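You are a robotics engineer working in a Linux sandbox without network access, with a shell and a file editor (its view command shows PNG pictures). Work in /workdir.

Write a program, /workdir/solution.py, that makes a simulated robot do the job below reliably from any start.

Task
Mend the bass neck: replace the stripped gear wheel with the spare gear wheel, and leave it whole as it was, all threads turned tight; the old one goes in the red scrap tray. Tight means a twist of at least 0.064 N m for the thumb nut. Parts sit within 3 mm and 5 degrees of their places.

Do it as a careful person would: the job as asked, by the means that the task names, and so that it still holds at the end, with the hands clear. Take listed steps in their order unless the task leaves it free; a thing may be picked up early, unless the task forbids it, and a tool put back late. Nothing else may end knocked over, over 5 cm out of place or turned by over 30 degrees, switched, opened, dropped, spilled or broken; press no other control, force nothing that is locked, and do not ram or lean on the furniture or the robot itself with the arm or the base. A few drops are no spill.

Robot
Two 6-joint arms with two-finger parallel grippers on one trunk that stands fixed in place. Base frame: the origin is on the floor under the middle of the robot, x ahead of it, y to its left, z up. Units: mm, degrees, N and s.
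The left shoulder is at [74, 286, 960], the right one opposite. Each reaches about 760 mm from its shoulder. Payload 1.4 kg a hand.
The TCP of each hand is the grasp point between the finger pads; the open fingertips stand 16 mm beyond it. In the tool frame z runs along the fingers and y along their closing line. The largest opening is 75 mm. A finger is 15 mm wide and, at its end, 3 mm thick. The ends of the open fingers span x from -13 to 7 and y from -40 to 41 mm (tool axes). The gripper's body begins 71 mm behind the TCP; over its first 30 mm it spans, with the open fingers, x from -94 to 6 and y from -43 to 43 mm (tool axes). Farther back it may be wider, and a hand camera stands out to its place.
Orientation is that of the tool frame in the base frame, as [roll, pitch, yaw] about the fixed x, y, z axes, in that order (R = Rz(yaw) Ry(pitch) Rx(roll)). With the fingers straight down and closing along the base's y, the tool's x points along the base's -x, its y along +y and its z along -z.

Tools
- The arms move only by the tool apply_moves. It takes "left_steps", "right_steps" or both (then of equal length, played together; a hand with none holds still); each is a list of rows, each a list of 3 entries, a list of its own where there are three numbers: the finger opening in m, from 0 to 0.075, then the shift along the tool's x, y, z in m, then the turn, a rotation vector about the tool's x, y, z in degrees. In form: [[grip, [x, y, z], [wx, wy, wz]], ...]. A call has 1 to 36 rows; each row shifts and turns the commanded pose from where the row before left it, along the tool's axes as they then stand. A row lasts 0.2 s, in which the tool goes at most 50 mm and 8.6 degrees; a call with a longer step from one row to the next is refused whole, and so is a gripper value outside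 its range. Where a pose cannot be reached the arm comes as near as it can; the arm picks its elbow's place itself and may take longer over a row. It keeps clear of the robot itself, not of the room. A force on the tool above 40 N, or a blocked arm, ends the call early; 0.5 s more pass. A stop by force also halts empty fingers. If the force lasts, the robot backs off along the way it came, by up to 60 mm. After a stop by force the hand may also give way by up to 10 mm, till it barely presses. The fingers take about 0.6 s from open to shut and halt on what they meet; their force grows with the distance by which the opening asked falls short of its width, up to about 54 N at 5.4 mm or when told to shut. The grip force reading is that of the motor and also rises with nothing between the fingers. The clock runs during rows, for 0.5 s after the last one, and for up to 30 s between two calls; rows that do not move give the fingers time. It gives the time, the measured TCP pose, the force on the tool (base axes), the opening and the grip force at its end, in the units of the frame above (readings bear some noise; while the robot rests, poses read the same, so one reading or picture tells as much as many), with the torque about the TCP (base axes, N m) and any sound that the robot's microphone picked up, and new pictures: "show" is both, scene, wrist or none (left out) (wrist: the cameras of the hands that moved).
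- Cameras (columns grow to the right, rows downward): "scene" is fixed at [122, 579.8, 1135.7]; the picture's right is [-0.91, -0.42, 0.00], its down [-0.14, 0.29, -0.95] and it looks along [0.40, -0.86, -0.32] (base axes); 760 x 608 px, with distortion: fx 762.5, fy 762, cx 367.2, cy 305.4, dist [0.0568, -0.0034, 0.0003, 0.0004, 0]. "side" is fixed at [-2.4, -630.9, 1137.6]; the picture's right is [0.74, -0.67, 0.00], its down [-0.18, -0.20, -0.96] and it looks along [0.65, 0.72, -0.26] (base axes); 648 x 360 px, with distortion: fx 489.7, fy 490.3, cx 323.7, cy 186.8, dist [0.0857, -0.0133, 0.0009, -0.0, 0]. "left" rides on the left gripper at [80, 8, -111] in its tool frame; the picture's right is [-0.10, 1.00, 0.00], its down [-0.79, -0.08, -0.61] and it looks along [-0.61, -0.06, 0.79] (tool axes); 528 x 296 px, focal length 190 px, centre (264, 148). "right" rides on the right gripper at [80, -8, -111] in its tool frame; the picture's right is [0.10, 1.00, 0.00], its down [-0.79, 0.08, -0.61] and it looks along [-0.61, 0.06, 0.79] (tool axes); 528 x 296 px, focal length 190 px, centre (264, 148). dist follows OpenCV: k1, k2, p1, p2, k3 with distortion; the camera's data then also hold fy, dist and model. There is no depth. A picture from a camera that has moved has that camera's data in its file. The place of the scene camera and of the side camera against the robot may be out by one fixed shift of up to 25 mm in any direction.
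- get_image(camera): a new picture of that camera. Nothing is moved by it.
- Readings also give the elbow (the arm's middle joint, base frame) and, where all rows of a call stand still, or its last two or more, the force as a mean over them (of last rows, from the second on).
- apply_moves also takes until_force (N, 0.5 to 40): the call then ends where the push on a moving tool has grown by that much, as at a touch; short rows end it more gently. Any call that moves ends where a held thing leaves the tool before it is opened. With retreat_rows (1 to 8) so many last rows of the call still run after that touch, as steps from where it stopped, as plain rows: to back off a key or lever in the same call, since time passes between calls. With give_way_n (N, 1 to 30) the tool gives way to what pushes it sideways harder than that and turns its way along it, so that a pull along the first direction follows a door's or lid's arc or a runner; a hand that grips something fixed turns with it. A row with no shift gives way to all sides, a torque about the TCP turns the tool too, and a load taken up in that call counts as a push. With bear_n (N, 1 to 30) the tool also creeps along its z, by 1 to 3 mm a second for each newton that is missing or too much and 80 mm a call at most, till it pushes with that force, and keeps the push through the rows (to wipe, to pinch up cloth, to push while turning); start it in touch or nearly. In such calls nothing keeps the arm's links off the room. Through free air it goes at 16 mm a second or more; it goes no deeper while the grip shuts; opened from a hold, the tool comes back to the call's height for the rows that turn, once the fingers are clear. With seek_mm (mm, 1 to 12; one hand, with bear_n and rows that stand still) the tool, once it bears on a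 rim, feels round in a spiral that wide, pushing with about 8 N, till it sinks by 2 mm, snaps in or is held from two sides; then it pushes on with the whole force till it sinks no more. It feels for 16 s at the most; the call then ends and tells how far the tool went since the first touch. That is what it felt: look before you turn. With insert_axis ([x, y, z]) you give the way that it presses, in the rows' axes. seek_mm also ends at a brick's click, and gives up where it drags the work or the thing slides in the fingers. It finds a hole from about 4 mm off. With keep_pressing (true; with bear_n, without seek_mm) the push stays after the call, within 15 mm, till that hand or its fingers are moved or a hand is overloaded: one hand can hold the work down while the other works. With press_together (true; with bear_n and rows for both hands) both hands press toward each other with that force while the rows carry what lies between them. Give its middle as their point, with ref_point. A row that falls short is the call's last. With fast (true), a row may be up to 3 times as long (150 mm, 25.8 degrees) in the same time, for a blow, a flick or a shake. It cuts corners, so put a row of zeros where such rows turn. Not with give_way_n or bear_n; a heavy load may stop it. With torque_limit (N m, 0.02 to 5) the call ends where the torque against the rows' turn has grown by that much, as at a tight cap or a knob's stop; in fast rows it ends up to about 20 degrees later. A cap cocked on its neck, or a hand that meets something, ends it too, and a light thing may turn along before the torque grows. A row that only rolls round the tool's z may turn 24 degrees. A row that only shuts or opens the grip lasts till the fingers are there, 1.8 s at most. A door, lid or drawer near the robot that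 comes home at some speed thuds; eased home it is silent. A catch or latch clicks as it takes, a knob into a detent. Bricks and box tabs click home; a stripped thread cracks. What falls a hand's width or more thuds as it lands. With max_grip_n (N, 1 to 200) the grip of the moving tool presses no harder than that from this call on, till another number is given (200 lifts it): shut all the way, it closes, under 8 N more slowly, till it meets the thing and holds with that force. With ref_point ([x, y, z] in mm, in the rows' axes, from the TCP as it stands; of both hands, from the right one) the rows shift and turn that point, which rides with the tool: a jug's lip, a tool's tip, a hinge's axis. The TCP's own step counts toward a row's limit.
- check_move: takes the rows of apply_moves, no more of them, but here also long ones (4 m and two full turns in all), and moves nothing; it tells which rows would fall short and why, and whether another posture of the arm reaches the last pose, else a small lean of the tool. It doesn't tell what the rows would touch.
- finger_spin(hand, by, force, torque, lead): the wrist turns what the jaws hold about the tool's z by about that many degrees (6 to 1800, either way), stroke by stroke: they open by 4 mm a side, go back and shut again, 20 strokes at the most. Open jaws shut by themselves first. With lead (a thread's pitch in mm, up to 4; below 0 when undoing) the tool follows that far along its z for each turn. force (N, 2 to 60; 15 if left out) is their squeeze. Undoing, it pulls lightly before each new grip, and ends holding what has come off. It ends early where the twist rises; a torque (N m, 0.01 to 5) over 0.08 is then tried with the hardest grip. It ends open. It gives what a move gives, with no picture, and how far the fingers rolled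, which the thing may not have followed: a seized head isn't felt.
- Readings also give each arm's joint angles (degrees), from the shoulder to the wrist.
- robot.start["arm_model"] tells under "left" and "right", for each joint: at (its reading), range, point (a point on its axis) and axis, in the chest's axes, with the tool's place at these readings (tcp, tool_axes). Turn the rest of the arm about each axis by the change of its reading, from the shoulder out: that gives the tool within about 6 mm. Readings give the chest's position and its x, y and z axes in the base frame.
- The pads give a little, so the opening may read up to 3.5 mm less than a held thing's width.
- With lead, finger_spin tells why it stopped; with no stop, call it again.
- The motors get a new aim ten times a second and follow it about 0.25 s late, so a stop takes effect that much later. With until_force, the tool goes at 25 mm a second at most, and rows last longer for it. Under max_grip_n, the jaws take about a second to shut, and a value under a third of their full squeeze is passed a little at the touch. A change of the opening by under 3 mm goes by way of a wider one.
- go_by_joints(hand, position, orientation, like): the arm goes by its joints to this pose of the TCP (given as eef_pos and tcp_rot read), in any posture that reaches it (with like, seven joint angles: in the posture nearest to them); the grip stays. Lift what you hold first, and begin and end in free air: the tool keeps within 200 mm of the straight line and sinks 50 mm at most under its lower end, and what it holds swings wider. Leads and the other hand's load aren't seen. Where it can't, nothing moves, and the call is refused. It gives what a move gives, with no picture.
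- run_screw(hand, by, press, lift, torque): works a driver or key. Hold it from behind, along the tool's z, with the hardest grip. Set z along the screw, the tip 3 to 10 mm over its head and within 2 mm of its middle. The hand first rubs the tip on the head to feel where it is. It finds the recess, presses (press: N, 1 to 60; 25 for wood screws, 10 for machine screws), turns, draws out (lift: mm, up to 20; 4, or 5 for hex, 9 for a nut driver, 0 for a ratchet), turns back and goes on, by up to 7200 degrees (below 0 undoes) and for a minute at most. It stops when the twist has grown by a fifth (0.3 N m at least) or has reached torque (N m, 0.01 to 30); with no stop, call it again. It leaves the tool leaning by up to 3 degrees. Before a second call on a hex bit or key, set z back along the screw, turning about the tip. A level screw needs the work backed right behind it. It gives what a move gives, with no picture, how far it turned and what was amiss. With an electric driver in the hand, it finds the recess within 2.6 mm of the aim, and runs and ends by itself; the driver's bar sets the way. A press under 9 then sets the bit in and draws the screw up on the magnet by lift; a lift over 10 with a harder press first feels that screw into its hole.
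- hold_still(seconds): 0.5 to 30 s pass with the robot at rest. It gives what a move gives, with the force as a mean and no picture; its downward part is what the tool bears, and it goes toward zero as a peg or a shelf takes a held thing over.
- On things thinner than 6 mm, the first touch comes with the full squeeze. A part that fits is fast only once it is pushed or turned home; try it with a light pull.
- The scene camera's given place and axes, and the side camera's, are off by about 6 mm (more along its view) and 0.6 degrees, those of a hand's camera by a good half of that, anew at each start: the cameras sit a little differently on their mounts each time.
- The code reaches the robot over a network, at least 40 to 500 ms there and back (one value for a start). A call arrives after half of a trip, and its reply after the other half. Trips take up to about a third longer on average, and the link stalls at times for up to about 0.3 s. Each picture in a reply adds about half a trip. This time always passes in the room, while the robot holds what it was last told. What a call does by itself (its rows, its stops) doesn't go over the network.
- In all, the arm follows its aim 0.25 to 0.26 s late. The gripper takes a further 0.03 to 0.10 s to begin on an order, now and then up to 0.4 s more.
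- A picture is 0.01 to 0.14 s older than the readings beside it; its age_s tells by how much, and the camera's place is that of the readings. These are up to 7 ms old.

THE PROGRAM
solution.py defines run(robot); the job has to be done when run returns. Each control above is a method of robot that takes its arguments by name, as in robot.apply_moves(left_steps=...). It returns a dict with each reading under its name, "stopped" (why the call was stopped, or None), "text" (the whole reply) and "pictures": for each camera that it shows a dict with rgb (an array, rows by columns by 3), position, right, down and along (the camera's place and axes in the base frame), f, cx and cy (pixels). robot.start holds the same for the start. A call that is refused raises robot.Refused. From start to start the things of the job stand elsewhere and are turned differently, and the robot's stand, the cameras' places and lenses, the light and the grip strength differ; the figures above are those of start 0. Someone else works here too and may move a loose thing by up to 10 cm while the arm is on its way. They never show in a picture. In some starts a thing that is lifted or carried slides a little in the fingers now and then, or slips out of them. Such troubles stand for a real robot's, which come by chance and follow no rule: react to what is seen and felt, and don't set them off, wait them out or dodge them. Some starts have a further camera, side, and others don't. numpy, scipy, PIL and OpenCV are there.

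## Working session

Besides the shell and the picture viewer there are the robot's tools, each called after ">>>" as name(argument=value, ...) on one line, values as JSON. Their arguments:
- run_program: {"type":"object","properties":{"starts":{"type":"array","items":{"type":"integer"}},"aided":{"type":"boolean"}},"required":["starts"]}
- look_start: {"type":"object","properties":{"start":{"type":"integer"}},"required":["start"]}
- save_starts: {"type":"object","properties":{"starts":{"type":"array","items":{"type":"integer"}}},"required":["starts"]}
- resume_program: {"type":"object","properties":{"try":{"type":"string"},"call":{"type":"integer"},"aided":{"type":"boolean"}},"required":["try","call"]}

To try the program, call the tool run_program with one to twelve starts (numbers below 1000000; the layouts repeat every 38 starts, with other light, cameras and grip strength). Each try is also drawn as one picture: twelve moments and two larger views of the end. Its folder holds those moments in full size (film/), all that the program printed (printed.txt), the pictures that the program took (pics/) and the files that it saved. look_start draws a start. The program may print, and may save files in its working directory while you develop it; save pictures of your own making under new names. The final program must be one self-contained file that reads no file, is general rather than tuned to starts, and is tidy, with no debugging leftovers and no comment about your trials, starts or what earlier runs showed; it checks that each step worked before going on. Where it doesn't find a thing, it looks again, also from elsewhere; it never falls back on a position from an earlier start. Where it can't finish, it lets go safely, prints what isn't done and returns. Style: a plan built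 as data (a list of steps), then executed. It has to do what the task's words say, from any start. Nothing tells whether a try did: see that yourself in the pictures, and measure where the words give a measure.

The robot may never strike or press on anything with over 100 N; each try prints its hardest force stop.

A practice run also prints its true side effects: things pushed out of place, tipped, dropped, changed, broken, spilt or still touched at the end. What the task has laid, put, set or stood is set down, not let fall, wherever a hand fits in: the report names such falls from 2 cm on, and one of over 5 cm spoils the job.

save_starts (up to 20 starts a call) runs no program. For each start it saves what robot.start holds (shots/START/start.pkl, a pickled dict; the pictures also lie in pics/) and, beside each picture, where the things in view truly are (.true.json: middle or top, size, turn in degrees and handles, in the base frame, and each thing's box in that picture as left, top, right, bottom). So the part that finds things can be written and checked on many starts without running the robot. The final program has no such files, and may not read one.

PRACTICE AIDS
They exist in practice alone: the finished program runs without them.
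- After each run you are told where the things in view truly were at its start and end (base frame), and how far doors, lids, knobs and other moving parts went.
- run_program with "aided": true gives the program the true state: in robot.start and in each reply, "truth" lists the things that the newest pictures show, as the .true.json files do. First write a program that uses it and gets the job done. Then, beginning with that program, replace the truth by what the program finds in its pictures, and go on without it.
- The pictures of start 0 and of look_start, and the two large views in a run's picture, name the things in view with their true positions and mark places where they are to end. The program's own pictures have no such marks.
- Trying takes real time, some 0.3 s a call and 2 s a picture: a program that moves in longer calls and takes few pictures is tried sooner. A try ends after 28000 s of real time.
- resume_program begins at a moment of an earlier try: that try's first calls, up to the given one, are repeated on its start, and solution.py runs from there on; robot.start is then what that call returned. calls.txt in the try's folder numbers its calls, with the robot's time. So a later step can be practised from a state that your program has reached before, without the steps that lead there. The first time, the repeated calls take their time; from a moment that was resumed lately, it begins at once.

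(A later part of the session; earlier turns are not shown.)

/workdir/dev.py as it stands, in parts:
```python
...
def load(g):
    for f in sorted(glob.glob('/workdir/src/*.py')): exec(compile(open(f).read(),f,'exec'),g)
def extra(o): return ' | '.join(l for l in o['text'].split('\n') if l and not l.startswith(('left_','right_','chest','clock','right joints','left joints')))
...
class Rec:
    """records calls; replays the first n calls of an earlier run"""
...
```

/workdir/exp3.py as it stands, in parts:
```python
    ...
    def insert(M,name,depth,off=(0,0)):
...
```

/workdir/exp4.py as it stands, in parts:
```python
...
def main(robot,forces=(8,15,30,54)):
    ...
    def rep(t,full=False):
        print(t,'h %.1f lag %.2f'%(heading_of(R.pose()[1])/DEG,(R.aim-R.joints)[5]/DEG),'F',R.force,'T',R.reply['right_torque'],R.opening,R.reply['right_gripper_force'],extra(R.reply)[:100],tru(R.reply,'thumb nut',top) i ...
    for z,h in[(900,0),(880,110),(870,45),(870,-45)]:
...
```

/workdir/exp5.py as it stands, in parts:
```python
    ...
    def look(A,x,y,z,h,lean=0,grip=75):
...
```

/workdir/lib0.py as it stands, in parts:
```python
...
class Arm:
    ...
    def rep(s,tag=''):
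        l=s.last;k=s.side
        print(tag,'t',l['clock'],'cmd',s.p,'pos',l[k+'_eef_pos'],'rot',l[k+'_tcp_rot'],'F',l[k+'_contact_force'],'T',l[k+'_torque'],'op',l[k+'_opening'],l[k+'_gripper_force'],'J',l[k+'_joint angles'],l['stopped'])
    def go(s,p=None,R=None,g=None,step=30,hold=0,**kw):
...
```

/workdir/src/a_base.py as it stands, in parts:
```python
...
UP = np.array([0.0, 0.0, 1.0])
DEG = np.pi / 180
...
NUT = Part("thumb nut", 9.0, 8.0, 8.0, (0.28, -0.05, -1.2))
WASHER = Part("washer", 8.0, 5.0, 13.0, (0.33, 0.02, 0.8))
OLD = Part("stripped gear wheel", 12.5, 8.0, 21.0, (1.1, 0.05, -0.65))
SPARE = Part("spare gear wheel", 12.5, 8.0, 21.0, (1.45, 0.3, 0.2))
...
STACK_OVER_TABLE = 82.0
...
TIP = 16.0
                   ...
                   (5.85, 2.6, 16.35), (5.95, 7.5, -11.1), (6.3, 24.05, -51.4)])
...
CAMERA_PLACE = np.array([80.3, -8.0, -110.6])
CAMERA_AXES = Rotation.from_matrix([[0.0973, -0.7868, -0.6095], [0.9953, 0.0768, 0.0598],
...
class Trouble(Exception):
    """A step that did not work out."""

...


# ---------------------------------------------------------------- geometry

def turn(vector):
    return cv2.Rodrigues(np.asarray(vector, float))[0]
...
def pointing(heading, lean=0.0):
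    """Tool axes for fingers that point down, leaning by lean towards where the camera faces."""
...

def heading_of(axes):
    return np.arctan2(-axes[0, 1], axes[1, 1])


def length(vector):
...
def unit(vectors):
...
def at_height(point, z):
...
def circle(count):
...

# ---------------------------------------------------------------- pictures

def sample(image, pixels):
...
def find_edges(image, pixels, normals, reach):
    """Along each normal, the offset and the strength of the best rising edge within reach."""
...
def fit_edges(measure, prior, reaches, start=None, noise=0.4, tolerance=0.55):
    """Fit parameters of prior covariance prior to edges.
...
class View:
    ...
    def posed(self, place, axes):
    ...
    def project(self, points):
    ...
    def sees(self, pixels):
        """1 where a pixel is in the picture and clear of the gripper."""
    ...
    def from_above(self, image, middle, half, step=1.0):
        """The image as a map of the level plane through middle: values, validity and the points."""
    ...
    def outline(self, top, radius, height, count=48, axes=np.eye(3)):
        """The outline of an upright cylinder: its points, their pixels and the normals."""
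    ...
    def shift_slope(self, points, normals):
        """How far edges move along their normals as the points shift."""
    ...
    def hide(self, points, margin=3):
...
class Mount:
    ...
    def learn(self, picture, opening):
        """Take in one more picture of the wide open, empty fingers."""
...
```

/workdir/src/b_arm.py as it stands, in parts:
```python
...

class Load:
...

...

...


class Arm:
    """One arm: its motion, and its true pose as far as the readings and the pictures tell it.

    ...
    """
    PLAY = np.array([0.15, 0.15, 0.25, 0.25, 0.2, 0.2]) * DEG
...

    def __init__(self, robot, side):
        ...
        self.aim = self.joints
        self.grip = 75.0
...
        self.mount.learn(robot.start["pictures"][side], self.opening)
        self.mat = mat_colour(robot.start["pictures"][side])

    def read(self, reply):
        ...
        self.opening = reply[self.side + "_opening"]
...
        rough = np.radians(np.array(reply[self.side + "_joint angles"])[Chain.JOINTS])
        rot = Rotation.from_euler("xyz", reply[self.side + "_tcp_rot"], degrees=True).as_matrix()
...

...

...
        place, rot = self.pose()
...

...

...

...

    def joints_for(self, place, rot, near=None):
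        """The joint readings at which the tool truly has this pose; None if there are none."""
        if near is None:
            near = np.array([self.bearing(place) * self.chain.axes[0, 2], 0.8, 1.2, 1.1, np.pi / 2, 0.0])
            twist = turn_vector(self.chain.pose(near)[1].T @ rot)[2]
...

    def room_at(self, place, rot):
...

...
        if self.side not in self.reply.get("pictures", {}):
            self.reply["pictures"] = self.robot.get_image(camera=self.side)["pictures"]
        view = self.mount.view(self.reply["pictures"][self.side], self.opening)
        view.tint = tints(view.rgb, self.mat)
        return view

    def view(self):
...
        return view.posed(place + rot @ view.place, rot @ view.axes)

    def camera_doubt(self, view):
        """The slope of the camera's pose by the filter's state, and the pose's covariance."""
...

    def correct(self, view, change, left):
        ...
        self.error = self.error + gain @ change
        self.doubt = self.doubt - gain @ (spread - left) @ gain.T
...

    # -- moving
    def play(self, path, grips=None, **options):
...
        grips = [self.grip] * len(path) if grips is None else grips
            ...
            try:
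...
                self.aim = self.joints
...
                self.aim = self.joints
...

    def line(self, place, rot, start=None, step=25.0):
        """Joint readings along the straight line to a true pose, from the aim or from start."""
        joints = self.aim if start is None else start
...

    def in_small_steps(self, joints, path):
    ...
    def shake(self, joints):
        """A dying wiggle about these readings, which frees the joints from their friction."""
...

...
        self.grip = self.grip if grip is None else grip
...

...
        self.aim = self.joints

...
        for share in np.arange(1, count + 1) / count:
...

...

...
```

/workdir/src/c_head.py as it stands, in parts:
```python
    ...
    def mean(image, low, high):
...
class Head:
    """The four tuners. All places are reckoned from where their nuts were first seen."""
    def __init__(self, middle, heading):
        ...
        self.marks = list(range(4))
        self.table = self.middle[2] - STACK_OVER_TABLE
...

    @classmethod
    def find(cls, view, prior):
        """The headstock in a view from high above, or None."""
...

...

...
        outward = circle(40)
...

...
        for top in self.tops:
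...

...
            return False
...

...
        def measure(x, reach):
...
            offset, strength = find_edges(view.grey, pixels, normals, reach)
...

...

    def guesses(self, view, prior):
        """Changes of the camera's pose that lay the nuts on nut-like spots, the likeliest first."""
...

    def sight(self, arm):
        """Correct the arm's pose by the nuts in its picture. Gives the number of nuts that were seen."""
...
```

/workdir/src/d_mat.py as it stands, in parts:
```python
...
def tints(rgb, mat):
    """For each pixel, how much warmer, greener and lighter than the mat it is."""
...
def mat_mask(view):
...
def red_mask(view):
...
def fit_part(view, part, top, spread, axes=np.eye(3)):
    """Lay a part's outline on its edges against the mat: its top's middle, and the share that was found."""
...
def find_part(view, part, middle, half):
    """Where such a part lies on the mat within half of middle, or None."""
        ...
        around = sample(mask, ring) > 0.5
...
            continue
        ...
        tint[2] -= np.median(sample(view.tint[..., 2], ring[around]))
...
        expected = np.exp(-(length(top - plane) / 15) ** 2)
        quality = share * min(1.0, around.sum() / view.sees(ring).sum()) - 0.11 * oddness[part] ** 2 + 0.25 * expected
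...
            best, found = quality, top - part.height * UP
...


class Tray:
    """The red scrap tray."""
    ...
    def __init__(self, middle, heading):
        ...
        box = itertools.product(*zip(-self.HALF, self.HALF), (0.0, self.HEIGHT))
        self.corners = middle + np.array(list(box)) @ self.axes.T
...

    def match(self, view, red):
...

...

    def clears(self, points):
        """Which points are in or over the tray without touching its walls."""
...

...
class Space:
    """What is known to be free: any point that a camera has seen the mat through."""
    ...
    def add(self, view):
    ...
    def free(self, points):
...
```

```bash
cd /workdir && python - <<'E'
s=open('src/d_mat.py').read()
s=s.replace('''        oddness = length((tint - part.tint) / [0.35, 0.12, 0.45])
''','''        oddness = {kind: length((tint - kind.tint) / [0.35, 0.12, 0.45]) for kind in (NUT, WASHER, OLD, SPARE)}
''').replace('''- 0.11 * oddness ** 2 + 0.25 * expected
        if quality > best:''','''- 0.11 * oddness[part] ** 2 + 0.25 * expected
        if quality > best and min(oddness, key=oddness.get) is part:''').replace(
'''        if around.sum() < 10 or view.sees(face).mean() < 0.6 or unit(view.place - top)[2] < 0.45:''',
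'''        if around.sum() < 10 or view.sees(face).mean() < 0.6 or unit(view.place - top)[2] < 0.5:''')
open('src/d_mat.py','w').write(s)

s=open('src/b_arm.py').read()
a=s.index('    def view(self):');b=s.index('    def camera_doubt')
s=s[:a]+'''    def hand_view(self):
        """The hand camera's latest picture, as a view in the tool frame."""
        if self.side not in self.reply.get("pictures", {}):
            self.reply["pictures"] = self.robot.get_image(camera=self.side)["pictures"]
        view = self.mount.view(self.reply["pictures"][self.side], self.opening)
        view.tint = tints(view.rgb, self.mat)
        return view

    def view(self):
        """The hand camera's latest picture without the load, posed as the filter has it."""
        view, (place, rot) = self.hand_view(), self.pose()
        if self.load:
            view.hide(self.load.rims(1.5))
        return view.posed(place + rot @ view.place, rot @ view.axes)

'''+s[b:]
s=s.replace('''class Arm:
''','''class Load:
    """A part in the fingers: the middle of its underside and its axes, in the tool frame."""

    def __init__(self, part, bottom, pose):
        place, rot = pose
        self.part, self.bottom, self.axes = part, rot.T @ (bottom - place), rot.T
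        self.bottom[1] = 0.0

    def rims(self, margin=0.0):
        rim = circle(12) * (self.part.radius + margin)
        return self.bottom + np.vstack([rim - margin * UP, rim + (self.part.height + margin) * UP]) @ self.axes.T


class Arm:
''')
s=s.replace('''        self.grip = 75.0
''','''        self.grip = 75.0
        self.load = None
        self.parked = False
''')
s=s.replace('''        self.force = np.array(reply[self.side + "_contact_force"])
''','''        self.twist = reply[self.side + "_torque"][2]
''')
s=s.replace('''    def joints_for(self''','''    def tips(self):
        """The true place of the point between the fingertips."""
        place, rot = self.pose()
        return place + TIP * rot[:, 2]

    def bearing(self, point):
        """The heading from the arm's base to a point."""
        out = point - self.chain.points[0]
        return np.arctan2(out[1], out[0])

    def holds(self, part):
        return -4.0 < self.opening - 2 * part.radius < 1.7 or (part is OLD and 20 < self.opening < 26)

    def hull(self, opening):
        """Points on the outside of the hand, in the tool frame."""
        fingers = np.vstack([(FINGER_HULL + [0, opening / 2, 0]) * [1, side, 1] for side in (1, -1)])
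        return np.vstack([fingers, BODY_HULL * self.mount.mirror])

    def joints_for(self''',1)
s=s.replace('''            out = place - self.chain.points[0]
            near = np.array([np.arctan2(out[1], out[0]) * self.chain.axes[0, 2],''','''            near = np.array([self.bearing(place) * self.chain.axes[0, 2],''')
s=s.replace('''        """Send the arm's aim through these joint readings, a row for each. Tells whether it went through."""''','''        """Send the arm's aim through these joint readings, a row for each."""''')
a=s.index('            self.read(self.robot.apply_moves');b=s.index('    def line(')
s=s[:a]+'''            try:
                reply = self.robot.apply_moves(**{self.side + "_steps": rows}, show=show if last else "none", **options)
            except self.robot.Refused as refusal:
                self.aim = self.joints
                raise Trouble(f"a move was refused: {refusal}")
            self.read(reply)
            if reply["stopped"] or "short by" in reply["text"] or "out of reach" in reply["text"]:
                self.aim = self.joints
                raise Stopped(f"the {self.side} arm stopped: {reply['stopped'] or 'out of reach'}")
        if self.load and not self.holds(self.load.part):
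            raise Trouble(f"the {self.load.part.name} has left the fingers")

'''+s[b:]
a=s.index('    def go(');
s=s[:a]+'''    def go(self, place, rot, grip=None, step=25.0, shake=False, **options):
        """Go to a true pose in a straight line."""
        path = self.line(place, rot, None, step)
        self.grip = self.grip if grip is None else grip
        self.play(path + (self.shake(path[-1]) if shake else path[-1:]), **options)

    def settle(self, place, rot, **options):
        """Go to a true pose in free air, and learn by how much the arm sags there."""
        self.go(place, rot, shake=True, **options)
        self.aim = self.joints

    def swing(self, place, headings, rise=0.0, **options):
        """Roll the upright tool about its own axis from the first heading to the second."""
        path, joints = [], self.aim
        count = int(abs(headings[1] - headings[0]) / (7 * DEG)) + 1
        for share in np.arange(1, count + 1) / count:
            joints = self.joints_for(place + share * rise * UP, pointing(np.interp(share, (0, 1), headings)), joints)
            if joints is None:
                raise Trouble(f"the {self.side} hand can't turn over {np.round(place)}")
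            path.append(joints)
        self.play(self.in_small_steps(self.aim, path) + path[-1:], **options)

    def close(self, force=200, **options):
        self.grip = 0.0
        self.play([self.aim] * 2, max_grip_n=force, **options)

    def open(self, opening):
        self.grip, self.load = opening, None
        self.play([self.aim] * 2)
'''
open('src/b_arm.py','w').write(s)

s=open('src/a_base.py').read()
s=s.replace('''CAMERA_PLACE =''','''FINGER_HULL = np.array([(6, 3, 16), (-5, 3, 16), (6, 8, -11), (-20, 3, 0), (6, 16, -31), (-44, 8, -26),
                        (6, 25, -50), (-45, 25, -50), (-68, 8, -38), (-92, 8, -44)], float)
BODY_HULL = np.array([(6, 48, -71), (6, -48, -71), (-94, 48, -71), (-94, -48, -71), (45, -8, -116),
                      (85, 3, -106), (85, -19, -106), (101, 3, -122), (101, -19, -122)], float)
CAMERA_PLACE =''',1)
s=s.replace('''

# ---------------------------------------------------------------- geometry''','''

class Stopped(Trouble):
    """A move that ended early."""


# ---------------------------------------------------------------- geometry''')
open('src/a_base.py','w').write(s)
E
cat > src/e_job.py <<'E'


# ---------------------------------------------------------------- getting about

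# Where the hands look over the bench from: x, y, z, heading and lean (degrees).
LOOKOUTS = {"right": [(380, -110, 930, 30, 0), (400, -40, 920, 100, 0), (420, -160, 920, -40, 0),
                      (300, 0, 920, 45, 0), (450, -100, 920, 25, 15)],
            "left": [(450, 130, 920, -95, 0), (400, 60, 920, -35, 0), (420, 80, 920, 45, 0),
                     (560, 80, 900, -25, 25), (300, 150, 920, -30, 0)]}
PARKING = {"right": (240, -280, 1000, 0, 5), "left": (240, 300, 1000, 0, 5)}


def pose_from(row):
    return np.array(row[:3], float), pointing(row[3] * DEG, row[4] * DEG)


class Bench:
    """The two arms, what they know of the bench, and how they move loose parts about on it."""

    def __init__(self, robot):
        self.left, self.right = Arm(robot, "left"), Arm(robot, "right")
        self.head = self.tray = None
        self.space = Space()
        self.places = {}        # where each loose part was last seen, or lost
        self.attempt = 0
        self.dice = np.random.default_rng(1)

    def on_table(self, point):
        return at_height(point, self.head.table)

    def safe_height(self, arm, rot):
        """The height of the TCP at which the whole hand clears the headstock."""
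        return self.head.middle[2] + 20 - (arm.hull(50) @ rot.T)[:, 2].min()

    def rise(self, arm):
        place, rot = arm.pose()
        if self.head and place[2] < self.safe_height(arm, rot) - 4:
            place = at_height(place, self.safe_height(arm, rot) + 2)
            inward = unit(at_height(arm.chain.points[0] - place, 0))
            back = next((back for back in range(0, 60, 5) if arm.room_at(place + back * inward, rot) > DEG), 0)
            arm.go(place + back * inward, rot, step=12.0)

    def park(self, arm):
        if not arm.parked:
            self.rise(arm)
            arm.go(*pose_from(PARKING[arm.side]), step=40.0)
            arm.parked = True

    def travel(self, arm, place, rot, grip=None):
        """Go to a pose, or over it if it is low, with the other arm out of the way; and look."""
        self.park(self.left if arm is self.right else self.right)
        arm.parked = False
        self.rise(arm)
        if self.head:
            place = at_height(place, max(place[2], self.safe_height(arm, rot)))
        arm.settle(place, rot, grip=grip, show="wrist")
        if arm.opening > 74 and len(arm.mount.shots) < 6:
            arm.mount.learn(arm.reply["pictures"][arm.side], arm.opening)
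        if self.head:
            self.head.sight(arm)
        view = arm.view()
        if arm.sighted:
            self.space.add(view)
        return view

    def reach(self, arm, place, rot, tolerance, **options):
        """Bring the tool to a pose in free air, as exactly as the nuts in the picture tell it."""
        for _ in range(6):
            arm.settle(place, rot, show="wrist", **options)
            self.head.sight(arm)
            if (np.abs(arm.tips() - place - TIP * rot[:, 2]) < tolerance).all():
                return

    def risk(self, points, wanted=None):
        """For each point, how likely it is to be inside something."""
        height = points[..., 2] - self.head.middle[2]
        clear = self.space.free(points)
        clear |= (height > 10) & (np.linalg.norm((points - self.head.middle)[..., :2], axis=-1) < 150)
        if self.tray:
            clear |= self.tray.clears(points)
        for part, place in self.places.items():
            if part is not wanted:
                clear &= np.linalg.norm(points - place, axis=-1) > part.radius + 7
        return ~clear * np.where(height > 25, 0.1, 1.0)

    def ways_to(self, arm, point, opening, wanted=None, leans=(0, 10, 20, 30, 35, 40, 45, 50)):
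        """Poses that bring the fingertips down on a point: cost and pose, the cheapest first."""
        poses = []
        for lean in np.array(leans) * DEG:
            for roll in np.arange(-105, 106, 10) * DEG:
                heading = arm.bearing(point) + roll
                rot, forward = pointing(heading, lean), turn([0, 0, heading])[:, 0]
                place = point - rot @ [6.0, 0.0, TIP] - forward * 5.5 * max(0.0, 1 - lean / (45 * DEG))
                if arm.room_at(at_height(place, self.safe_height(arm, rot) + 4), rot) > 2 * DEG:
                    poses.append((lean / (10 * DEG) + abs(roll), place, rot))
            if poses and lean >= poses[0][0] * 10 * DEG + 20 * DEG:
                break
        margins = np.array([(x, y, z) for x, y in ((6, 0), (-6, 0), (0, 6), (0, -6)) for z in (2, 25, 50)])
        ways = []
        for cost, place, rot in poses:
            risk = self.risk(place + (arm.hull(opening) @ rot.T)[:, None] + margins, wanted).sum()
            if risk < 40:
                ways.append((cost + risk + self.dice.normal() * 0.5 * self.attempt, place, rot))
        return sorted(ways, key=lambda way: way[0])

    def vantage(self, arm, points, roll):
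        """A pose from which the hand's camera sees these points well."""
        middle, shot, choices = points.mean(0), arm.hand_view(), []
        out = turn([0, 0, arm.bearing(middle)])
        for lean, back, side in itertools.product((0, 15, 30), range(-40, 201, 20), (-50, 0, 50)):
            rot = pointing(arm.bearing(middle) + roll, lean * DEG)
            place = at_height(middle + out @ [-back, side, 0], self.safe_height(arm, rot) + 25)
            view = shot.posed(place + rot @ shot.place, rot @ shot.axes)
            seen = view.sees(view.project(points)).mean()
            choices.append((seen - length(view.place - middle) / 1000 - lean / 300, place, rot))
        for _, place, rot in sorted(choices, key=lambda choice: -choice[0]):
            if arm.room_at(place, rot) > 4 * DEG and self.risk(place + arm.hull(75) @ rot.T).sum() < 1.5:
                return place, rot
        raise Trouble(f"the {arm.side} hand has no view of {np.round(middle)}")

    def views_of(self, points, arms):
        """Ever more views: first of these points, if there are any, then of the whole bench."""
        for arm in arms if points is not None else []:
            for roll in (0, 70, -70):
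                try:
                    pose = self.vantage(arm, points, roll * DEG)
                except Trouble:
                    continue
                yield self.travel(arm, *pose, grip=None if arm.load else 75)
        for arm in arms:
            for row in LOOKOUTS[arm.side]:
                yield self.travel(arm, *pose_from(row), grip=None if arm.load else 75)

    def nearest_first(self, point):
        return sorted((self.right, self.left), key=lambda arm: length(point - arm.chain.points[0]))

    def locate(self, part):
        """Look for a loose part, and note where it lies. Tells whether it was found."""
        last = self.places.get(part)
        middle = self.on_table(self.head.middle) if last is None else last
        for view in self.views_of(None if last is None else last + 50 * circle(12), self.nearest_first(middle)):
            place = find_part(view, part, middle, 300)
            if place is not None:
                self.places[part] = place
                return True
        return False

    def locate_tray(self, arms):
        for view in self.views_of(self.tray and self.tray.corners, arms):
            tray = Tray.find(view, self.on_table(self.head.middle))
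            if tray:
                self.tray = tray
                return view
        raise Trouble("the red tray is nowhere to be seen")

    # -- loose parts

    def pick(self, arm, part, place, rot):
        """Pick a part off the mat, with the fingertips down at the mat. Tells whether it was still there."""
        offset, opening = place - self.places[part], 2 * part.radius + 18
        seen = find_part(self.travel(arm, place, rot, opening), part, self.places[part], 140)
        if seen is None:
            if not self.locate(part):
                raise Trouble(f"the {part.name} is nowhere to be seen")
            return False
        moved, self.places[part] = length(seen - self.places[part]), seen
        if moved > 12:
            return False
        for height in (25, 6):
            arm.settle(self.places[part] + offset + height * UP, rot, step=15.0, show="wrist")
            view = arm.view()
            if unit(view.place - seen)[2] > 0.6:
                seen = find_part(view, part, self.places[part], 20)
                if seen is None or length(seen - self.places[part]) > 8:
                    return False
                self.places[part] = seen
        arm.go(self.places[part] + offset - 6 * UP, rot, step=4.0)
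        arm.close()
        if not arm.holds(part):
            arm.open(opening)
            return False
        place, rot = arm.pose()
        touch = place[2] + (arm.hull(arm.opening) @ rot.T)[:, 2].min()
        arm.load = Load(part, at_height(self.places.pop(part), touch), (place, rot))
        return True

    def take(self, part, arm, leans):
        """Get a loose part into this hand; where it can't reach, any hand first brings the part nearer."""
        for _ in range(7):
            if part not in self.places and not self.locate(part):
                raise Trouble(f"the {part.name} is nowhere to be seen")
            point, opening = self.places[part], 2 * part.radius + 18
            direct = self.ways_to(arm, point, opening, part, leans)[:1]
            choices = [(cost, arm, place, rot, False) for cost, place, rot in direct]
            if not choices or choices[0][0] > 8:
                for helper in (self.right, self.left):
                    choices += [(cost + 6, helper, place, rot, True)
                                for cost, place, rot in self.ways_to(helper, point, opening, part)[:1]]
            if not choices:
                raise Trouble(f"no hand can get at the {part.name}")
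            _, hand, place, rot, relay = min(choices, key=lambda choice: choice[0])
            if self.pick(hand, part, place, rot):
                if not relay:
                    return
                self.lay_aside(hand)
        raise Trouble(f"the {part.name} could not be picked up")

    def free_spots(self):
        """Clear places on the mat near the work, the best first."""
        line = np.arange(-260, 261, 4.0)
        points = self.on_table(self.head.work) + np.stack(np.meshgrid(line, line, 1.0), -1)[:, :, 0]
        room = 4 * ndimage.distance_transform_edt(self.risk(points) == 0)
        score = np.minimum(room, 42) - 0.1 * np.linalg.norm(points - self.head.work, axis=-1)
        for arm, most in ((self.right, 460), (self.left, 500)):
            score[np.linalg.norm((points - arm.chain.points[0])[..., :2], axis=-1) > most] = -99
        while score.max() > -15:
            best = points[np.unravel_index(score.argmax(), score.shape)]
            score[np.linalg.norm(points - best, axis=-1) < 18] = -99
            yield self.on_table(best)

    def lower(self, arm, point, rot, press):
        """Set the load down on a point, let go and rise."""
        part, points = arm.load.part, np.vstack([arm.load.rims(), arm.hull(arm.opening)]) @ rot.T
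        place = at_height(point - rot @ arm.load.bottom, point[2] - points[:, 2].min())
        arm.settle(place + 16 * UP, rot, step=15.0)
        arm.go(place - press * UP, rot, step=4.0)
        arm.open(2 * part.radius + 16)
        self.places[part] = self.on_table(point)
        self.rise(arm)

    def lay_aside(self, arm):
        """Lay the load on a clear spot of the mat that both hands can reach."""
        part, choices = arm.load.part, []
        opening = 2 * part.radius + 18
        for rank, spot in enumerate(itertools.islice(self.free_spots(), 8)):
            again = self.ways_to(self.right, spot, opening, leans=(0,))
            for cost, place, rot in self.ways_to(arm, spot, opening) if again else []:
                tilt = np.arccos(min(1.0, (rot @ arm.load.axes)[2, 2]))
                if tilt < 35 * DEG:
                    choices.append((cost + again[0][0] + tilt / (8 * DEG) + 0.7 * rank, spot, place, rot))
            if choices and min(choice[0] for choice in choices) < 0.7 * rank + 1.5:
                break
        taken = []
        for _, spot, place, rot in sorted(choices, key=lambda choice: choice[0]):
            if any(length(spot - other) < 1 for other in taken):
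                continue
            view = self.travel(arm, place, rot)
            mat, valid, points = view.from_above(mat_mask(view), spot, 24)
            if (valid & (mat < 0.5) & (np.linalg.norm(points - spot, axis=-1) < 24)).sum() < 60:
                self.lower(arm, spot, rot, 5.0)
                return
            taken.append(spot)
        raise Trouble(f"there is no room on the mat for the {part.name}")

    def recover(self):
        """After a trouble: note what was lost, lay down what is held, and get the hands off the work."""
        for arm in (self.right, self.left):
            if arm.load and not arm.holds(arm.load.part):
                self.places[arm.load.part] = self.on_table(arm.tips())
                arm.open(30)
            if not arm.load and arm.grip == 0:
                arm.open(min(75.0, arm.opening + 14))
            self.rise(arm)
            if arm.load:
                self.lay_aside(arm)


# ---------------------------------------------------------------- the repair

class Repair(Bench):
    """The steps of the job. Each checks its result, raises Trouble if that is wrong, and may be repeated."""

    def __init__(self, robot):
        super().__init__(robot)
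        self.taken_off = set()
        self.strokes = 0        # half turns by which the nut is undone
        self.idle_twists = []   # what the wrist's own friction reads as

    def tcp_at(self, depth):
        """The place of the upright TCP over the stud with the fingertips so far below the top of the stack."""
        return self.head.work + (TIP - depth) * UP

    def stroke_ends(self):
        bearing = self.right.bearing(self.head.work)
        return bearing - 90 * DEG, bearing + 90 * DEG

    def grip_axes(self, part):
        """Gear wheels are gripped across the neck, clear of the worm; the washer along it, in full view."""
        if part is NUT:
            return pointing(self.stroke_ends()[1])
        bearing = self.right.bearing(self.head.work)
        heading = self.head.heading + (90 * DEG if part is WASHER else 0.0)
        return pointing(bearing + (heading - bearing + 90 * DEG) % np.pi - 90 * DEG)

    def find_head(self):
        arm, views = self.right, []
        for count, view in enumerate(self.views_of(None, [arm])):
            if not self.head:
                self.head = Head.find(view, arm.camera_doubt(view)[1])
                if not self.head or not self.head.sight(arm):
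                    self.head = None
                    continue
            views.append(arm.view())
            if count >= 2:
                break
        if not self.head:
            raise Trouble("the headstock is nowhere to be seen")
        for roll in (85, 0, -85):
            views.append(self.travel(arm, *self.vantage(arm, self.head.rings(), roll * DEG)))
        self.head.pick_stripped(views)

    def find_the_rest(self):
        for roll in (-60, 0, 60):
            self.travel(self.left, *self.vantage(self.left, self.head.rings(), roll * DEG))
        if not self.left.sighted:
            raise Trouble("the left hand's camera doesn't find the tuners")
        self.travel(self.left, *pose_from(LOOKOUTS["left"][0]))
        middle = self.on_table(self.head.middle)
        for view, _ in self.space.views:
            self.tray = Tray.find(view, middle) or self.tray
            place = find_part(view, SPARE, middle, 300)
            if place is not None:
                self.places[SPARE] = place
        if not self.tray:
            self.locate_tray([self.left, self.right])
        if SPARE not in self.places and not self.locate(SPARE):
            raise Trouble("the spare gear wheel is nowhere to be seen")

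    def over_stud(self, rot, opening=None):
        arm = self.right
        self.travel(arm, self.tcp_at(0), rot, opening)
        self.reach(arm, self.tcp_at(-8), rot, 2.5)
        if not self.head.sight(arm):
            raise Trouble("the tuners are not in sight")

    def grip_nut(self, heading, force):
        arm, depth = self.right, NUT.seat - 1 - min(0.5 * self.strokes, 6.0)
        self.reach(arm, self.tcp_at(depth), pointing(heading), np.array([2.0, 2.0, 1.5]))
        arm.close(force)
        if not arm.holds(NUT):
            raise Trouble("the thumb nut is not between the fingers")
        return depth

    def nut_is_loose(self, heading, depth):
        """Pull lightly at the nut; if it stays, ease off again."""
        arm, before = self.right, self.right.tips()[2]
        arm.go(self.tcp_at(depth - 15), pointing(heading), step=5.0)
        if arm.tips()[2] > max(before + 3, self.head.work[2] - depth + 6):
            return True
        arm.go(self.tcp_at(depth), pointing(heading))
        return False

    def unscrew(self):
        arm, (first, last) = self.right, self.stroke_ends()
        self.over_stud(pointing(first), 34)
        self.head.marks = self.head.others
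        for _ in range(24):
            depth = self.grip_nut(first, 30)
            arm.swing(self.tcp_at(depth), (first, last), rise=2.0)
            self.strokes += 1
            bottom, pose = self.head.work - (NUT.seat - min(0.5 * self.strokes, 7.0)) * UP, arm.pose()
            if self.nut_is_loose(last, depth):
                arm.load = Load(NUT, bottom, pose)
                arm.close()
                return
            arm.open(34)
            arm.swing(self.tcp_at(depth - 2), (last, first))
        raise Trouble("the thumb nut doesn't come off")

    def lift_off(self, part):
        arm, rot, opening = self.right, self.grip_axes(part), 2 * part.radius + 12
        self.over_stud(rot, opening)
        depth = part.seat - 1.5
        for _ in range(3):
            self.reach(arm, self.tcp_at(depth), rot, np.array([1.5, 1.5, 0.9]))
            arm.close()
            if arm.holds(part):
                arm.load = Load(part, self.head.work - part.seat * UP, arm.pose())
                arm.go(self.tcp_at(-14), rot, step=4.0)
                return
            depth += -1.0 if arm.opening > 2 * part.radius else 1.0
            arm.open(opening)
        raise Trouble(f"the {part.name} is not on the stud")

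    def take_off(self, part):
        """Take a part off the stud and lay it on the mat."""
        if part in self.places and self.locate(part):
            return
        self.places.pop(part, None)
        self.unscrew() if part is NUT else self.lift_off(part)
        self.lay_aside(self.right)
        self.check_laid(self.right, part)

    def check_laid(self, arm, part):
        place = find_part(arm.view(), part, self.places[part], 40)
        if place is None:
            raise Trouble(f"the {part.name} is not where it was laid")
        self.places[part] = place

    def in_tray(self, arm):
        return self.tray.holds(self.locate_tray([arm]), OLD)

    def scrap(self):
        """Lay the stripped gear wheel in the red tray."""
        if self.attempt and self.in_tray(self.left):
            return
        arm = min((self.left, self.right), key=lambda arm: (self.ways_to(arm, self.tray.floor, 40) or [[99]])[0][0])
        self.take(OLD, arm, (0, 10, 20, 30))
        for _ in range(3):
            self.locate_tray([arm])
            ways = [way for way in self.ways_to(arm, self.tray.floor, 40) if (way[2] @ arm.load.axes)[2, 2] > 0.6]
            if not ways:
                raise Trouble("the red tray is out of reach")
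            view = self.travel(arm, *ways[0][1:])
            if self.tray.still_there(view):
                self.lower(arm, self.tray.floor, ways[0][2], 1.0)
                break
        if arm.load or not self.in_tray(arm):
            raise Trouble("the stripped gear wheel is not in the tray")
        del self.places[OLD]

    def weigh_up(self):
        """Measure, against the mat, how the load sits in the fingers. Tells whether it sits well."""
        arm, load = self.right, self.right.load
        up = load.part.height * load.axes[:, 2]
        top, share = fit_part(arm.hand_view(), load.part, load.bottom + up, (3.0, 0.4, 0.01), load.axes)
        load.bottom = top - up
        return share > 0.45 and abs(load.bottom[0]) < 4.5

    def set_on_stud(self, part, rot):
        """Bring the load's hole over the stud and push lightly. Gives the TCP's place with the load on its seat."""
        arm = self.right
        seated = self.head.work - part.seat * UP - rot @ arm.load.bottom
        level = seated + (part.seat - 1) * UP       # the load rests on the stud's end
        self.reach(arm, level + 3.5 * UP, rot, np.array([0.7, 0.7, 1.5]))
        arm.go(level - 8 * UP, rot, step=2.0)
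        return seated, level

    def slide_on(self, part):
        arm, rot = self.right, self.grip_axes(part)
        self.over_stud(rot)
        for _ in range(3):
            seated, level = self.set_on_stud(part, rot)
            if arm.pose()[0][2] > level[2] - 3:
                arm.go(level - 8 * UP, rot, shake=True)
            if arm.pose()[0][2] < level[2] - 3:
                arm.go(seated - 4 * UP, rot, step=3.0)
                if arm.pose()[0][2] > seated[2] + 2:
                    arm.go(seated - 5 * UP, rot, shake=True)
                if arm.pose()[0][2] < seated[2] + 4:
                    arm.open(2 * part.radius + 14)
                    return
            arm.go(level + 14 * UP, rot, step=4.0)
        raise Trouble(f"the {part.name} doesn't go onto the stud")

    def start_thread(self):
        arm, (first, last) = self.right, self.stroke_ends()
        self.over_stud(pointing(last))
        for _ in range(3):
            _, level = self.set_on_stud(NUT, pointing(last))
            depth = self.head.work[2] + TIP - level[2]
            arm.swing(self.tcp_at(depth + 6), (last, first), round_point=arm.load.bottom)
            if not self.nut_is_loose(first, depth):
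                arm.open(34)
                self.strokes = max(self.strokes - 1, 10)
                return
            arm.swing(self.tcp_at(-15), (first, last))
        raise Trouble("the thumb nut doesn't take the thread")

    def put_on(self, part):
        """Fetch a part from the mat and put it on the stud."""
        arm = self.right
        if not (self.attempt and part not in self.places):
            self.take(part, arm, (0,))
            place, rot = arm.pose()
            arm.go(place + 45 * UP, rot, step=10.0, show="wrist")
            if not self.weigh_up():
                raise Trouble(f"the {part.name} sits badly in the fingers")
            self.start_thread() if part is NUT else self.slide_on(part)
        if part is not NUT:
            self.over_stud(self.grip_axes(WASHER), 40)
            if not self.head.shows(arm.view(), part):
                self.places[part] = self.on_table(self.head.work)
                raise Trouble(f"the {part.name} is not on the stud")

    def nut_is_tight(self):
        """With the hardest grip, turn on in small steps until the twist is well over what is asked."""
        arm, heading = self.right, self.right.bearing(self.head.work) + 30 * DEG
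        depth = self.grip_nut(heading, 200)
        idle = np.clip(np.median(self.idle_twists or [0.0]), 0.04, 0.3)
        for _ in range(20):
            arm.swing(self.tcp_at(depth), (heading, heading - 2.5 * DEG))
            heading -= 2.5 * DEG
            if arm.twist - idle > FIRM_TWIST:
                print(f"the thumb nut bears a twist of {arm.twist - idle:.2f} N m")
                break
        tight = arm.twist - idle > FIRM_TWIST
        arm.open(34)
        return tight

    def tighten(self):
        arm, (first, last) = self.right, self.stroke_ends()
        if arm.tips()[2] > self.head.work[2] + 5:
            self.over_stud(pointing(last), 34)
        for _ in range(24):
            arm.swing(self.tcp_at(1), (heading_of(arm.pose()[1]), last))
            depth, home = self.grip_nut(last, 15), False
            try:
                arm.swing(self.tcp_at(depth), (last, first), rise=-0.5, torque_limit=0.1)
                self.idle_twists.append(arm.twist)
                self.strokes = max(self.strokes - 1, 0)
            except Stopped:
                home = True
            arm.open(34)
            if (home or self.strokes < 1) and self.nut_is_tight():
                return
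        raise Trouble("the thumb nut doesn't get tight")

    def inspect(self):
        """The mended tuner has to stand as high as the others, on a brass wheel."""
        arm = self.right
        self.over_stud(self.grip_axes(WASHER), 60)
        higher = self.head.stands_higher(arm.view())
        if abs(higher) > 2.5:
            raise Trouble(f"the thumb nut stands {higher:.1f} mm higher than the others")

    def withdraw(self):
        self.recover()
        for arm in (self.right, self.left):
            self.park(arm)


FIRM_TWIST = 0.18       # N m; the task asks for 0.064
ATTEMPTS = 5
PLAN = [
    ("find the tuner with the stripped gear wheel", Repair.find_head),
    ("find the spare gear wheel and the red tray", Repair.find_the_rest),
    ("take off the thumb nut", Repair.take_off, NUT),
    ("take off the washer", Repair.take_off, WASHER),
    ("take off the stripped gear wheel", Repair.take_off, OLD),
    ("lay the stripped gear wheel in the red tray", Repair.scrap),
    ("put on the spare gear wheel", Repair.put_on, SPARE),
    ("put on the washer", Repair.put_on, WASHER),
    ("start the thumb nut", Repair.put_on, NUT),
    ("tighten the thumb nut", Repair.tighten),
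    ("inspect the tuner", Repair.inspect),
]


def carry_out(job, title, step, *arguments):
    """Try a step until it has worked. Tells whether it did."""
    for job.attempt in range(ATTEMPTS):
        try:
            if job.attempt:
                job.recover()
            step(job, *arguments)
            print("done:", title)
            return True
        except Trouble as trouble:
            print(f"trying to {title}: {trouble}")
    return False


def run(robot):
    job = Repair(robot)
    for number, step in enumerate(PLAN):
        if not carry_out(job, *step):
            print("NOT DONE:", "; ".join(title for title, *_ in PLAN[number:]))
            break
    carry_out(job, "take the hands away", Repair.withdraw)
E
python - <<'E'
s=open('/workdir/src/b_arm.py').read()
s=s.replace("        self.parked = False\n","        self.parked = self.sighted = False\n")
s=s.replace("        self.doubt = self.doubt - gain @ (spread - left) @ gain.T\n","        self.doubt = self.doubt - gain @ (spread - left) @ gain.T\n        self.sighted = True\n")
s=s.replace('''    def swing(self, place, headings, rise=0.0, **options):
        """Roll the upright tool about its own axis from the first heading to the second."""''','''    def swing(self, place, headings, rise=0.0, round_point=(0.0, 0.0), **options):
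        """Roll the upright tool from the first heading to the second, with a point of it (x, y) kept at place."""''')
s=s.replace('''            joints = self.joints_for(place + share * rise * UP, pointing(np.interp(share, (0, 1), headings)), joints)
''','''            rot = pointing(np.interp(share, (0, 1), headings))
            joints = self.joints_for(place + share * rise * UP - rot @ at_height(round_point, 0), rot, joints)
''')
open('/workdir/src/b_arm.py','w').write(s)

s=open('/workdir/src/d_mat.py').read()
s=s.replace('''        self.corners = middle + np.array(list(box)) @ self.axes.T
''','''        self.corners = middle + np.array(list(box)) @ self.axes.T
        self.floor = middle + self.FLOOR * UP
''')
s=s.replace('''    def clears(self, points):''','''    def still_there(self, view):
        """Whether what the view shows of the tray's place is red."""
        red, valid, points = view.from_above(red_mask(view), self.middle + self.HEIGHT * UP, 70, 2.0)
        inside = valid & (np.abs((points - self.middle) @ self.axes)[..., :2] < self.HALF - 5).all(-1)
        return inside.sum() < 50 or red[inside].mean() > 0.8

    def clears(self, points):''')
open('/workdir/src/d_mat.py','w').write(s)

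s=open('/workdir/src/c_head.py').read()
s=s.replace('''        self.table = self.middle[2] - STACK_OVER_TABLE
''','''        self.table = self.middle[2] - STACK_OVER_TABLE
        self.work = self.others = None      # the top of the stripped tuner's stack, and the other three
''')
a=s.index('    def gear_colours');b=s.index('    def guesses')
s=s[:a]+'''    def rings(self):
        return np.vstack([self.tops[k] + 13 * circle(8) for k in self.marks])

    @staticmethod
    def face(view, middle, radius):
        """Pixels of a ring's half on the camera's side, or None where they are hidden."""
        outward = circle(40)
        pixels = view.project(middle + radius * outward[outward @ unit(at_height(view.place - middle, 0)) > 0.2])
        return pixels if len(pixels) and view.sees(pixels).all() else None

    def pick_stripped(self, views):
        """The stripped gear wheel is dull brown where the others are yellow."""
        yellows = []
        for top in self.tops:
            faces = [(view, self.face(view, top - (WASHER.seat + 0.5) * UP, 11.3)) for view in views]
            seen = [np.median(sample(view.rgb[..., 1] - view.rgb[..., 2], pixels))
                    for view, pixels in faces if pixels is not None]
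            yellows.append(np.median(seen) if seen else np.inf)
        worst, *others = np.argsort(yellows)
        if not yellows[worst] < 0.6 * yellows[others[0]] < np.inf:
            raise Trouble("no gear wheel looks stripped")
        self.work, self.others = self.tops[worst], others

    def shows(self, view, part):
        """Whether this part is the top one on the stud, by the colour where its face should be."""
        pixels = self.face(view, self.work - (part.seat - part.height) * UP, part.radius - 2.3)
        if pixels is None:
            return False
        warm, green = (np.median(sample(view.tint[..., k], pixels)) for k in range(2))
        return (warm > 1.0 and green > 0.12) == (part is SPARE)

    def stands_higher(self, view):
        """By how much the mended tuner's nut stands higher than the others."""
        def measure(x, reach):
            points, pixels, normals = view.outline(self.work + x * UP, NUT.radius, NUT.height)
            offset, strength = find_edges(view.grey, pixels, normals, reach)
            return offset, np.clip((strength - 3) / 12, 0, 1) * view.sees(pixels), view.shift_slope(points, normals)[:, 2:]

        fits = [fit_edges(measure, np.array([[25.0]]), (3, 2, 1.5), [start]) for start in (-5.0, 0.0, 5.0)]
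        return max(fits, key=lambda fit: fit[2].sum())[0][0]

'''+s[b:]
open('/workdir/src/c_head.py','w').write(s)
E
cat > devrun.py <<'E'
"""development wrapper: records calls, logs the estimate beside the truth"""
from dev import *
import traceback,time
G={}
load(G)
def main(robot,run=None,n=10**9,patch=None):
    rec=Rec(robot,run,n) if run else Rec(robot)
    f=open('trace.txt' if robot else '/workdir/tmp/trace.txt','w')
    Arm=G['Arm']; read=Arm.read; jobs=[]
    init=G['Repair'].__init__
    def init2(s,r): jobs.append(s); init(s,r)
    G['Repair'].__init__=init2
    def read2(s,reply):
        read(s,reply)
        st=[x.name for x in traceback.extract_stack() if x.filename.startswith('/workdir/src')][2:-1]
        j=jobs[-1]; H=getattr(j,'head',None); ref=H.work-np.array([0,0,0]) if H is not None and H.work is not None else np.zeros(3)
        p,M=s.pose(); sd=s.side
        f.write('#%d t%.0f %s %s tip %s h%.0f l%.0f op %.1f gf %.0f F %s Tz %.2f %s\n'%(rec.n,reply['clock'],sd[0],'>'.join(st),s.tips()-ref,G['heading_of'](M)/G['DEG'],np.degrees(np.arccos(min(1,-M[2,2]))),s.opening,reply[sd+'_gripper_force'],np.array(reply[sd+'_contact_force']),s.twist,extra(reply)[:200] if rec.n else ''));f.flush()
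    Arm.read=read2
    def pr(*a):
        t=' '.join(map(str,a)); f.write('== '+t+'\n'); f.flush()
        if not t.startswith('done:'): print('#%d'%rec.n,t)
    G['print']=pr
    G['note']=lambda *a:(f.write('   '+' '.join(map(str,a))+'\n'),f.flush())
    if patch: patch(G,rec,jobs)
    t0=time.time()
    try: G['run'](rec)
    except EndOfLog: print('end of log',rec.n)
    return jobs[-1]
E
cat > solution.py <<'E'
import sys; sys.path.insert(0,'/workdir')
from devrun import *
def run(robot): main(robot)
E
python -c "import devrun"
```

```text
(no output)
```

>>> run_program(starts=[1], aided=true)

```text
start 1: the program ran to its end; ended at 1012 s after 301 calls; force stops 0; side effects: none; picture: runs/017_start1/film.png
truly, at the start (base frame, mm): brass gear wheel middle [458.0, -114.0, 805.0], turned 135.0 degrees; nylon thrust washer middle [458.0, -114.0, 812.0], turned 135.0 degrees; brass gear wheel middle [496.0, -76.0, 805.0], turned 135.0 degrees; nylon thrust washer middle [496.0, -76.0, 812.0], turned 135.0 degrees; spare gear wheel middle [360.0, 51.0, 744.0], turned 142.0 degrees; nylon thrust washer middle [404.0, -61.0, 812.0], turned 135.0 degrees; brass gear wheel middle [443.0, -23.0, 805.0], turned 135.0 degrees; nylon thrust washer middle [443.0, -23.0, 812.0], turned 135.0 degrees; thumb nut middle [458.0, -114.0, 818.0], turned 135.0 degrees; thumb nut middle [496.0, -76.0, 818.0], turned 135.0 degrees; thumb nut middle [404.0, -61.0, 818.0], turned 135.0 degrees; thumb nut middle [443.0, -23.0, 818.0], turned 135.0 degrees; stripped gear wheel middle [404.0, -61.0, 805.0], turned 135.0 degrees; red scrap tray top [539.0, 63.0, 744.0], turned -46.0 degrees; red pole magnet middle [339.0, 144.0, 752.0], turned -45.0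 degrees; blue pole magnet middle [371.0, 113.0, 752.0], turned -45.0 degrees
truly, at the end (base frame, mm): brass gear wheel middle [457.0, -115.0, 805.0], turned 135.0 degrees; nylon thrust washer middle [457.0, -115.0, 812.0], turned 134.0 degrees; brass gear wheel middle [495.0, -77.0, 805.0], turned 135.0 degrees; nylon thrust washer middle [495.0, -77.0, 812.0], turned 135.0 degrees; spare gear wheel middle [403.0, -61.0, 805.0], turned 30.0 degrees; nylon thrust washer middle [403.0, -61.0, 812.0], turned -102.0 degrees; brass gear wheel middle [441.0, -23.0, 805.0], turned 135.0 degrees; nylon thrust washer middle [442.0, -23.0, 812.0], turned 142.0 degrees; thumb nut middle [457.0, -115.0, 818.0], turned 135.0 degrees; thumb nut middle [495.0, -77.0, 818.0], turned 135.0 degrees; thumb nut middle [403.0, -62.0, 818.0], turned -179.0 degrees; thumb nut middle [441.0, -23.0, 818.0], turned 135.0 degrees; stripped gear wheel middle [545.0, 60.0, 748.0], turned -94.0 degrees; red scrap tray top [539.0, 63.0, 744.0], turned -46.0 degrees; cream pickup cover middle [216.0, 194.0, 748.0], turned -45.0 degrees; red pickup coil middle [223.0, 378.0, 748.0], turned 45.0 degrees
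#179 trying to put on the washer: the washer sits badly in the fingers
#295 the thumb nut bears a twist of 0.29 N m
```

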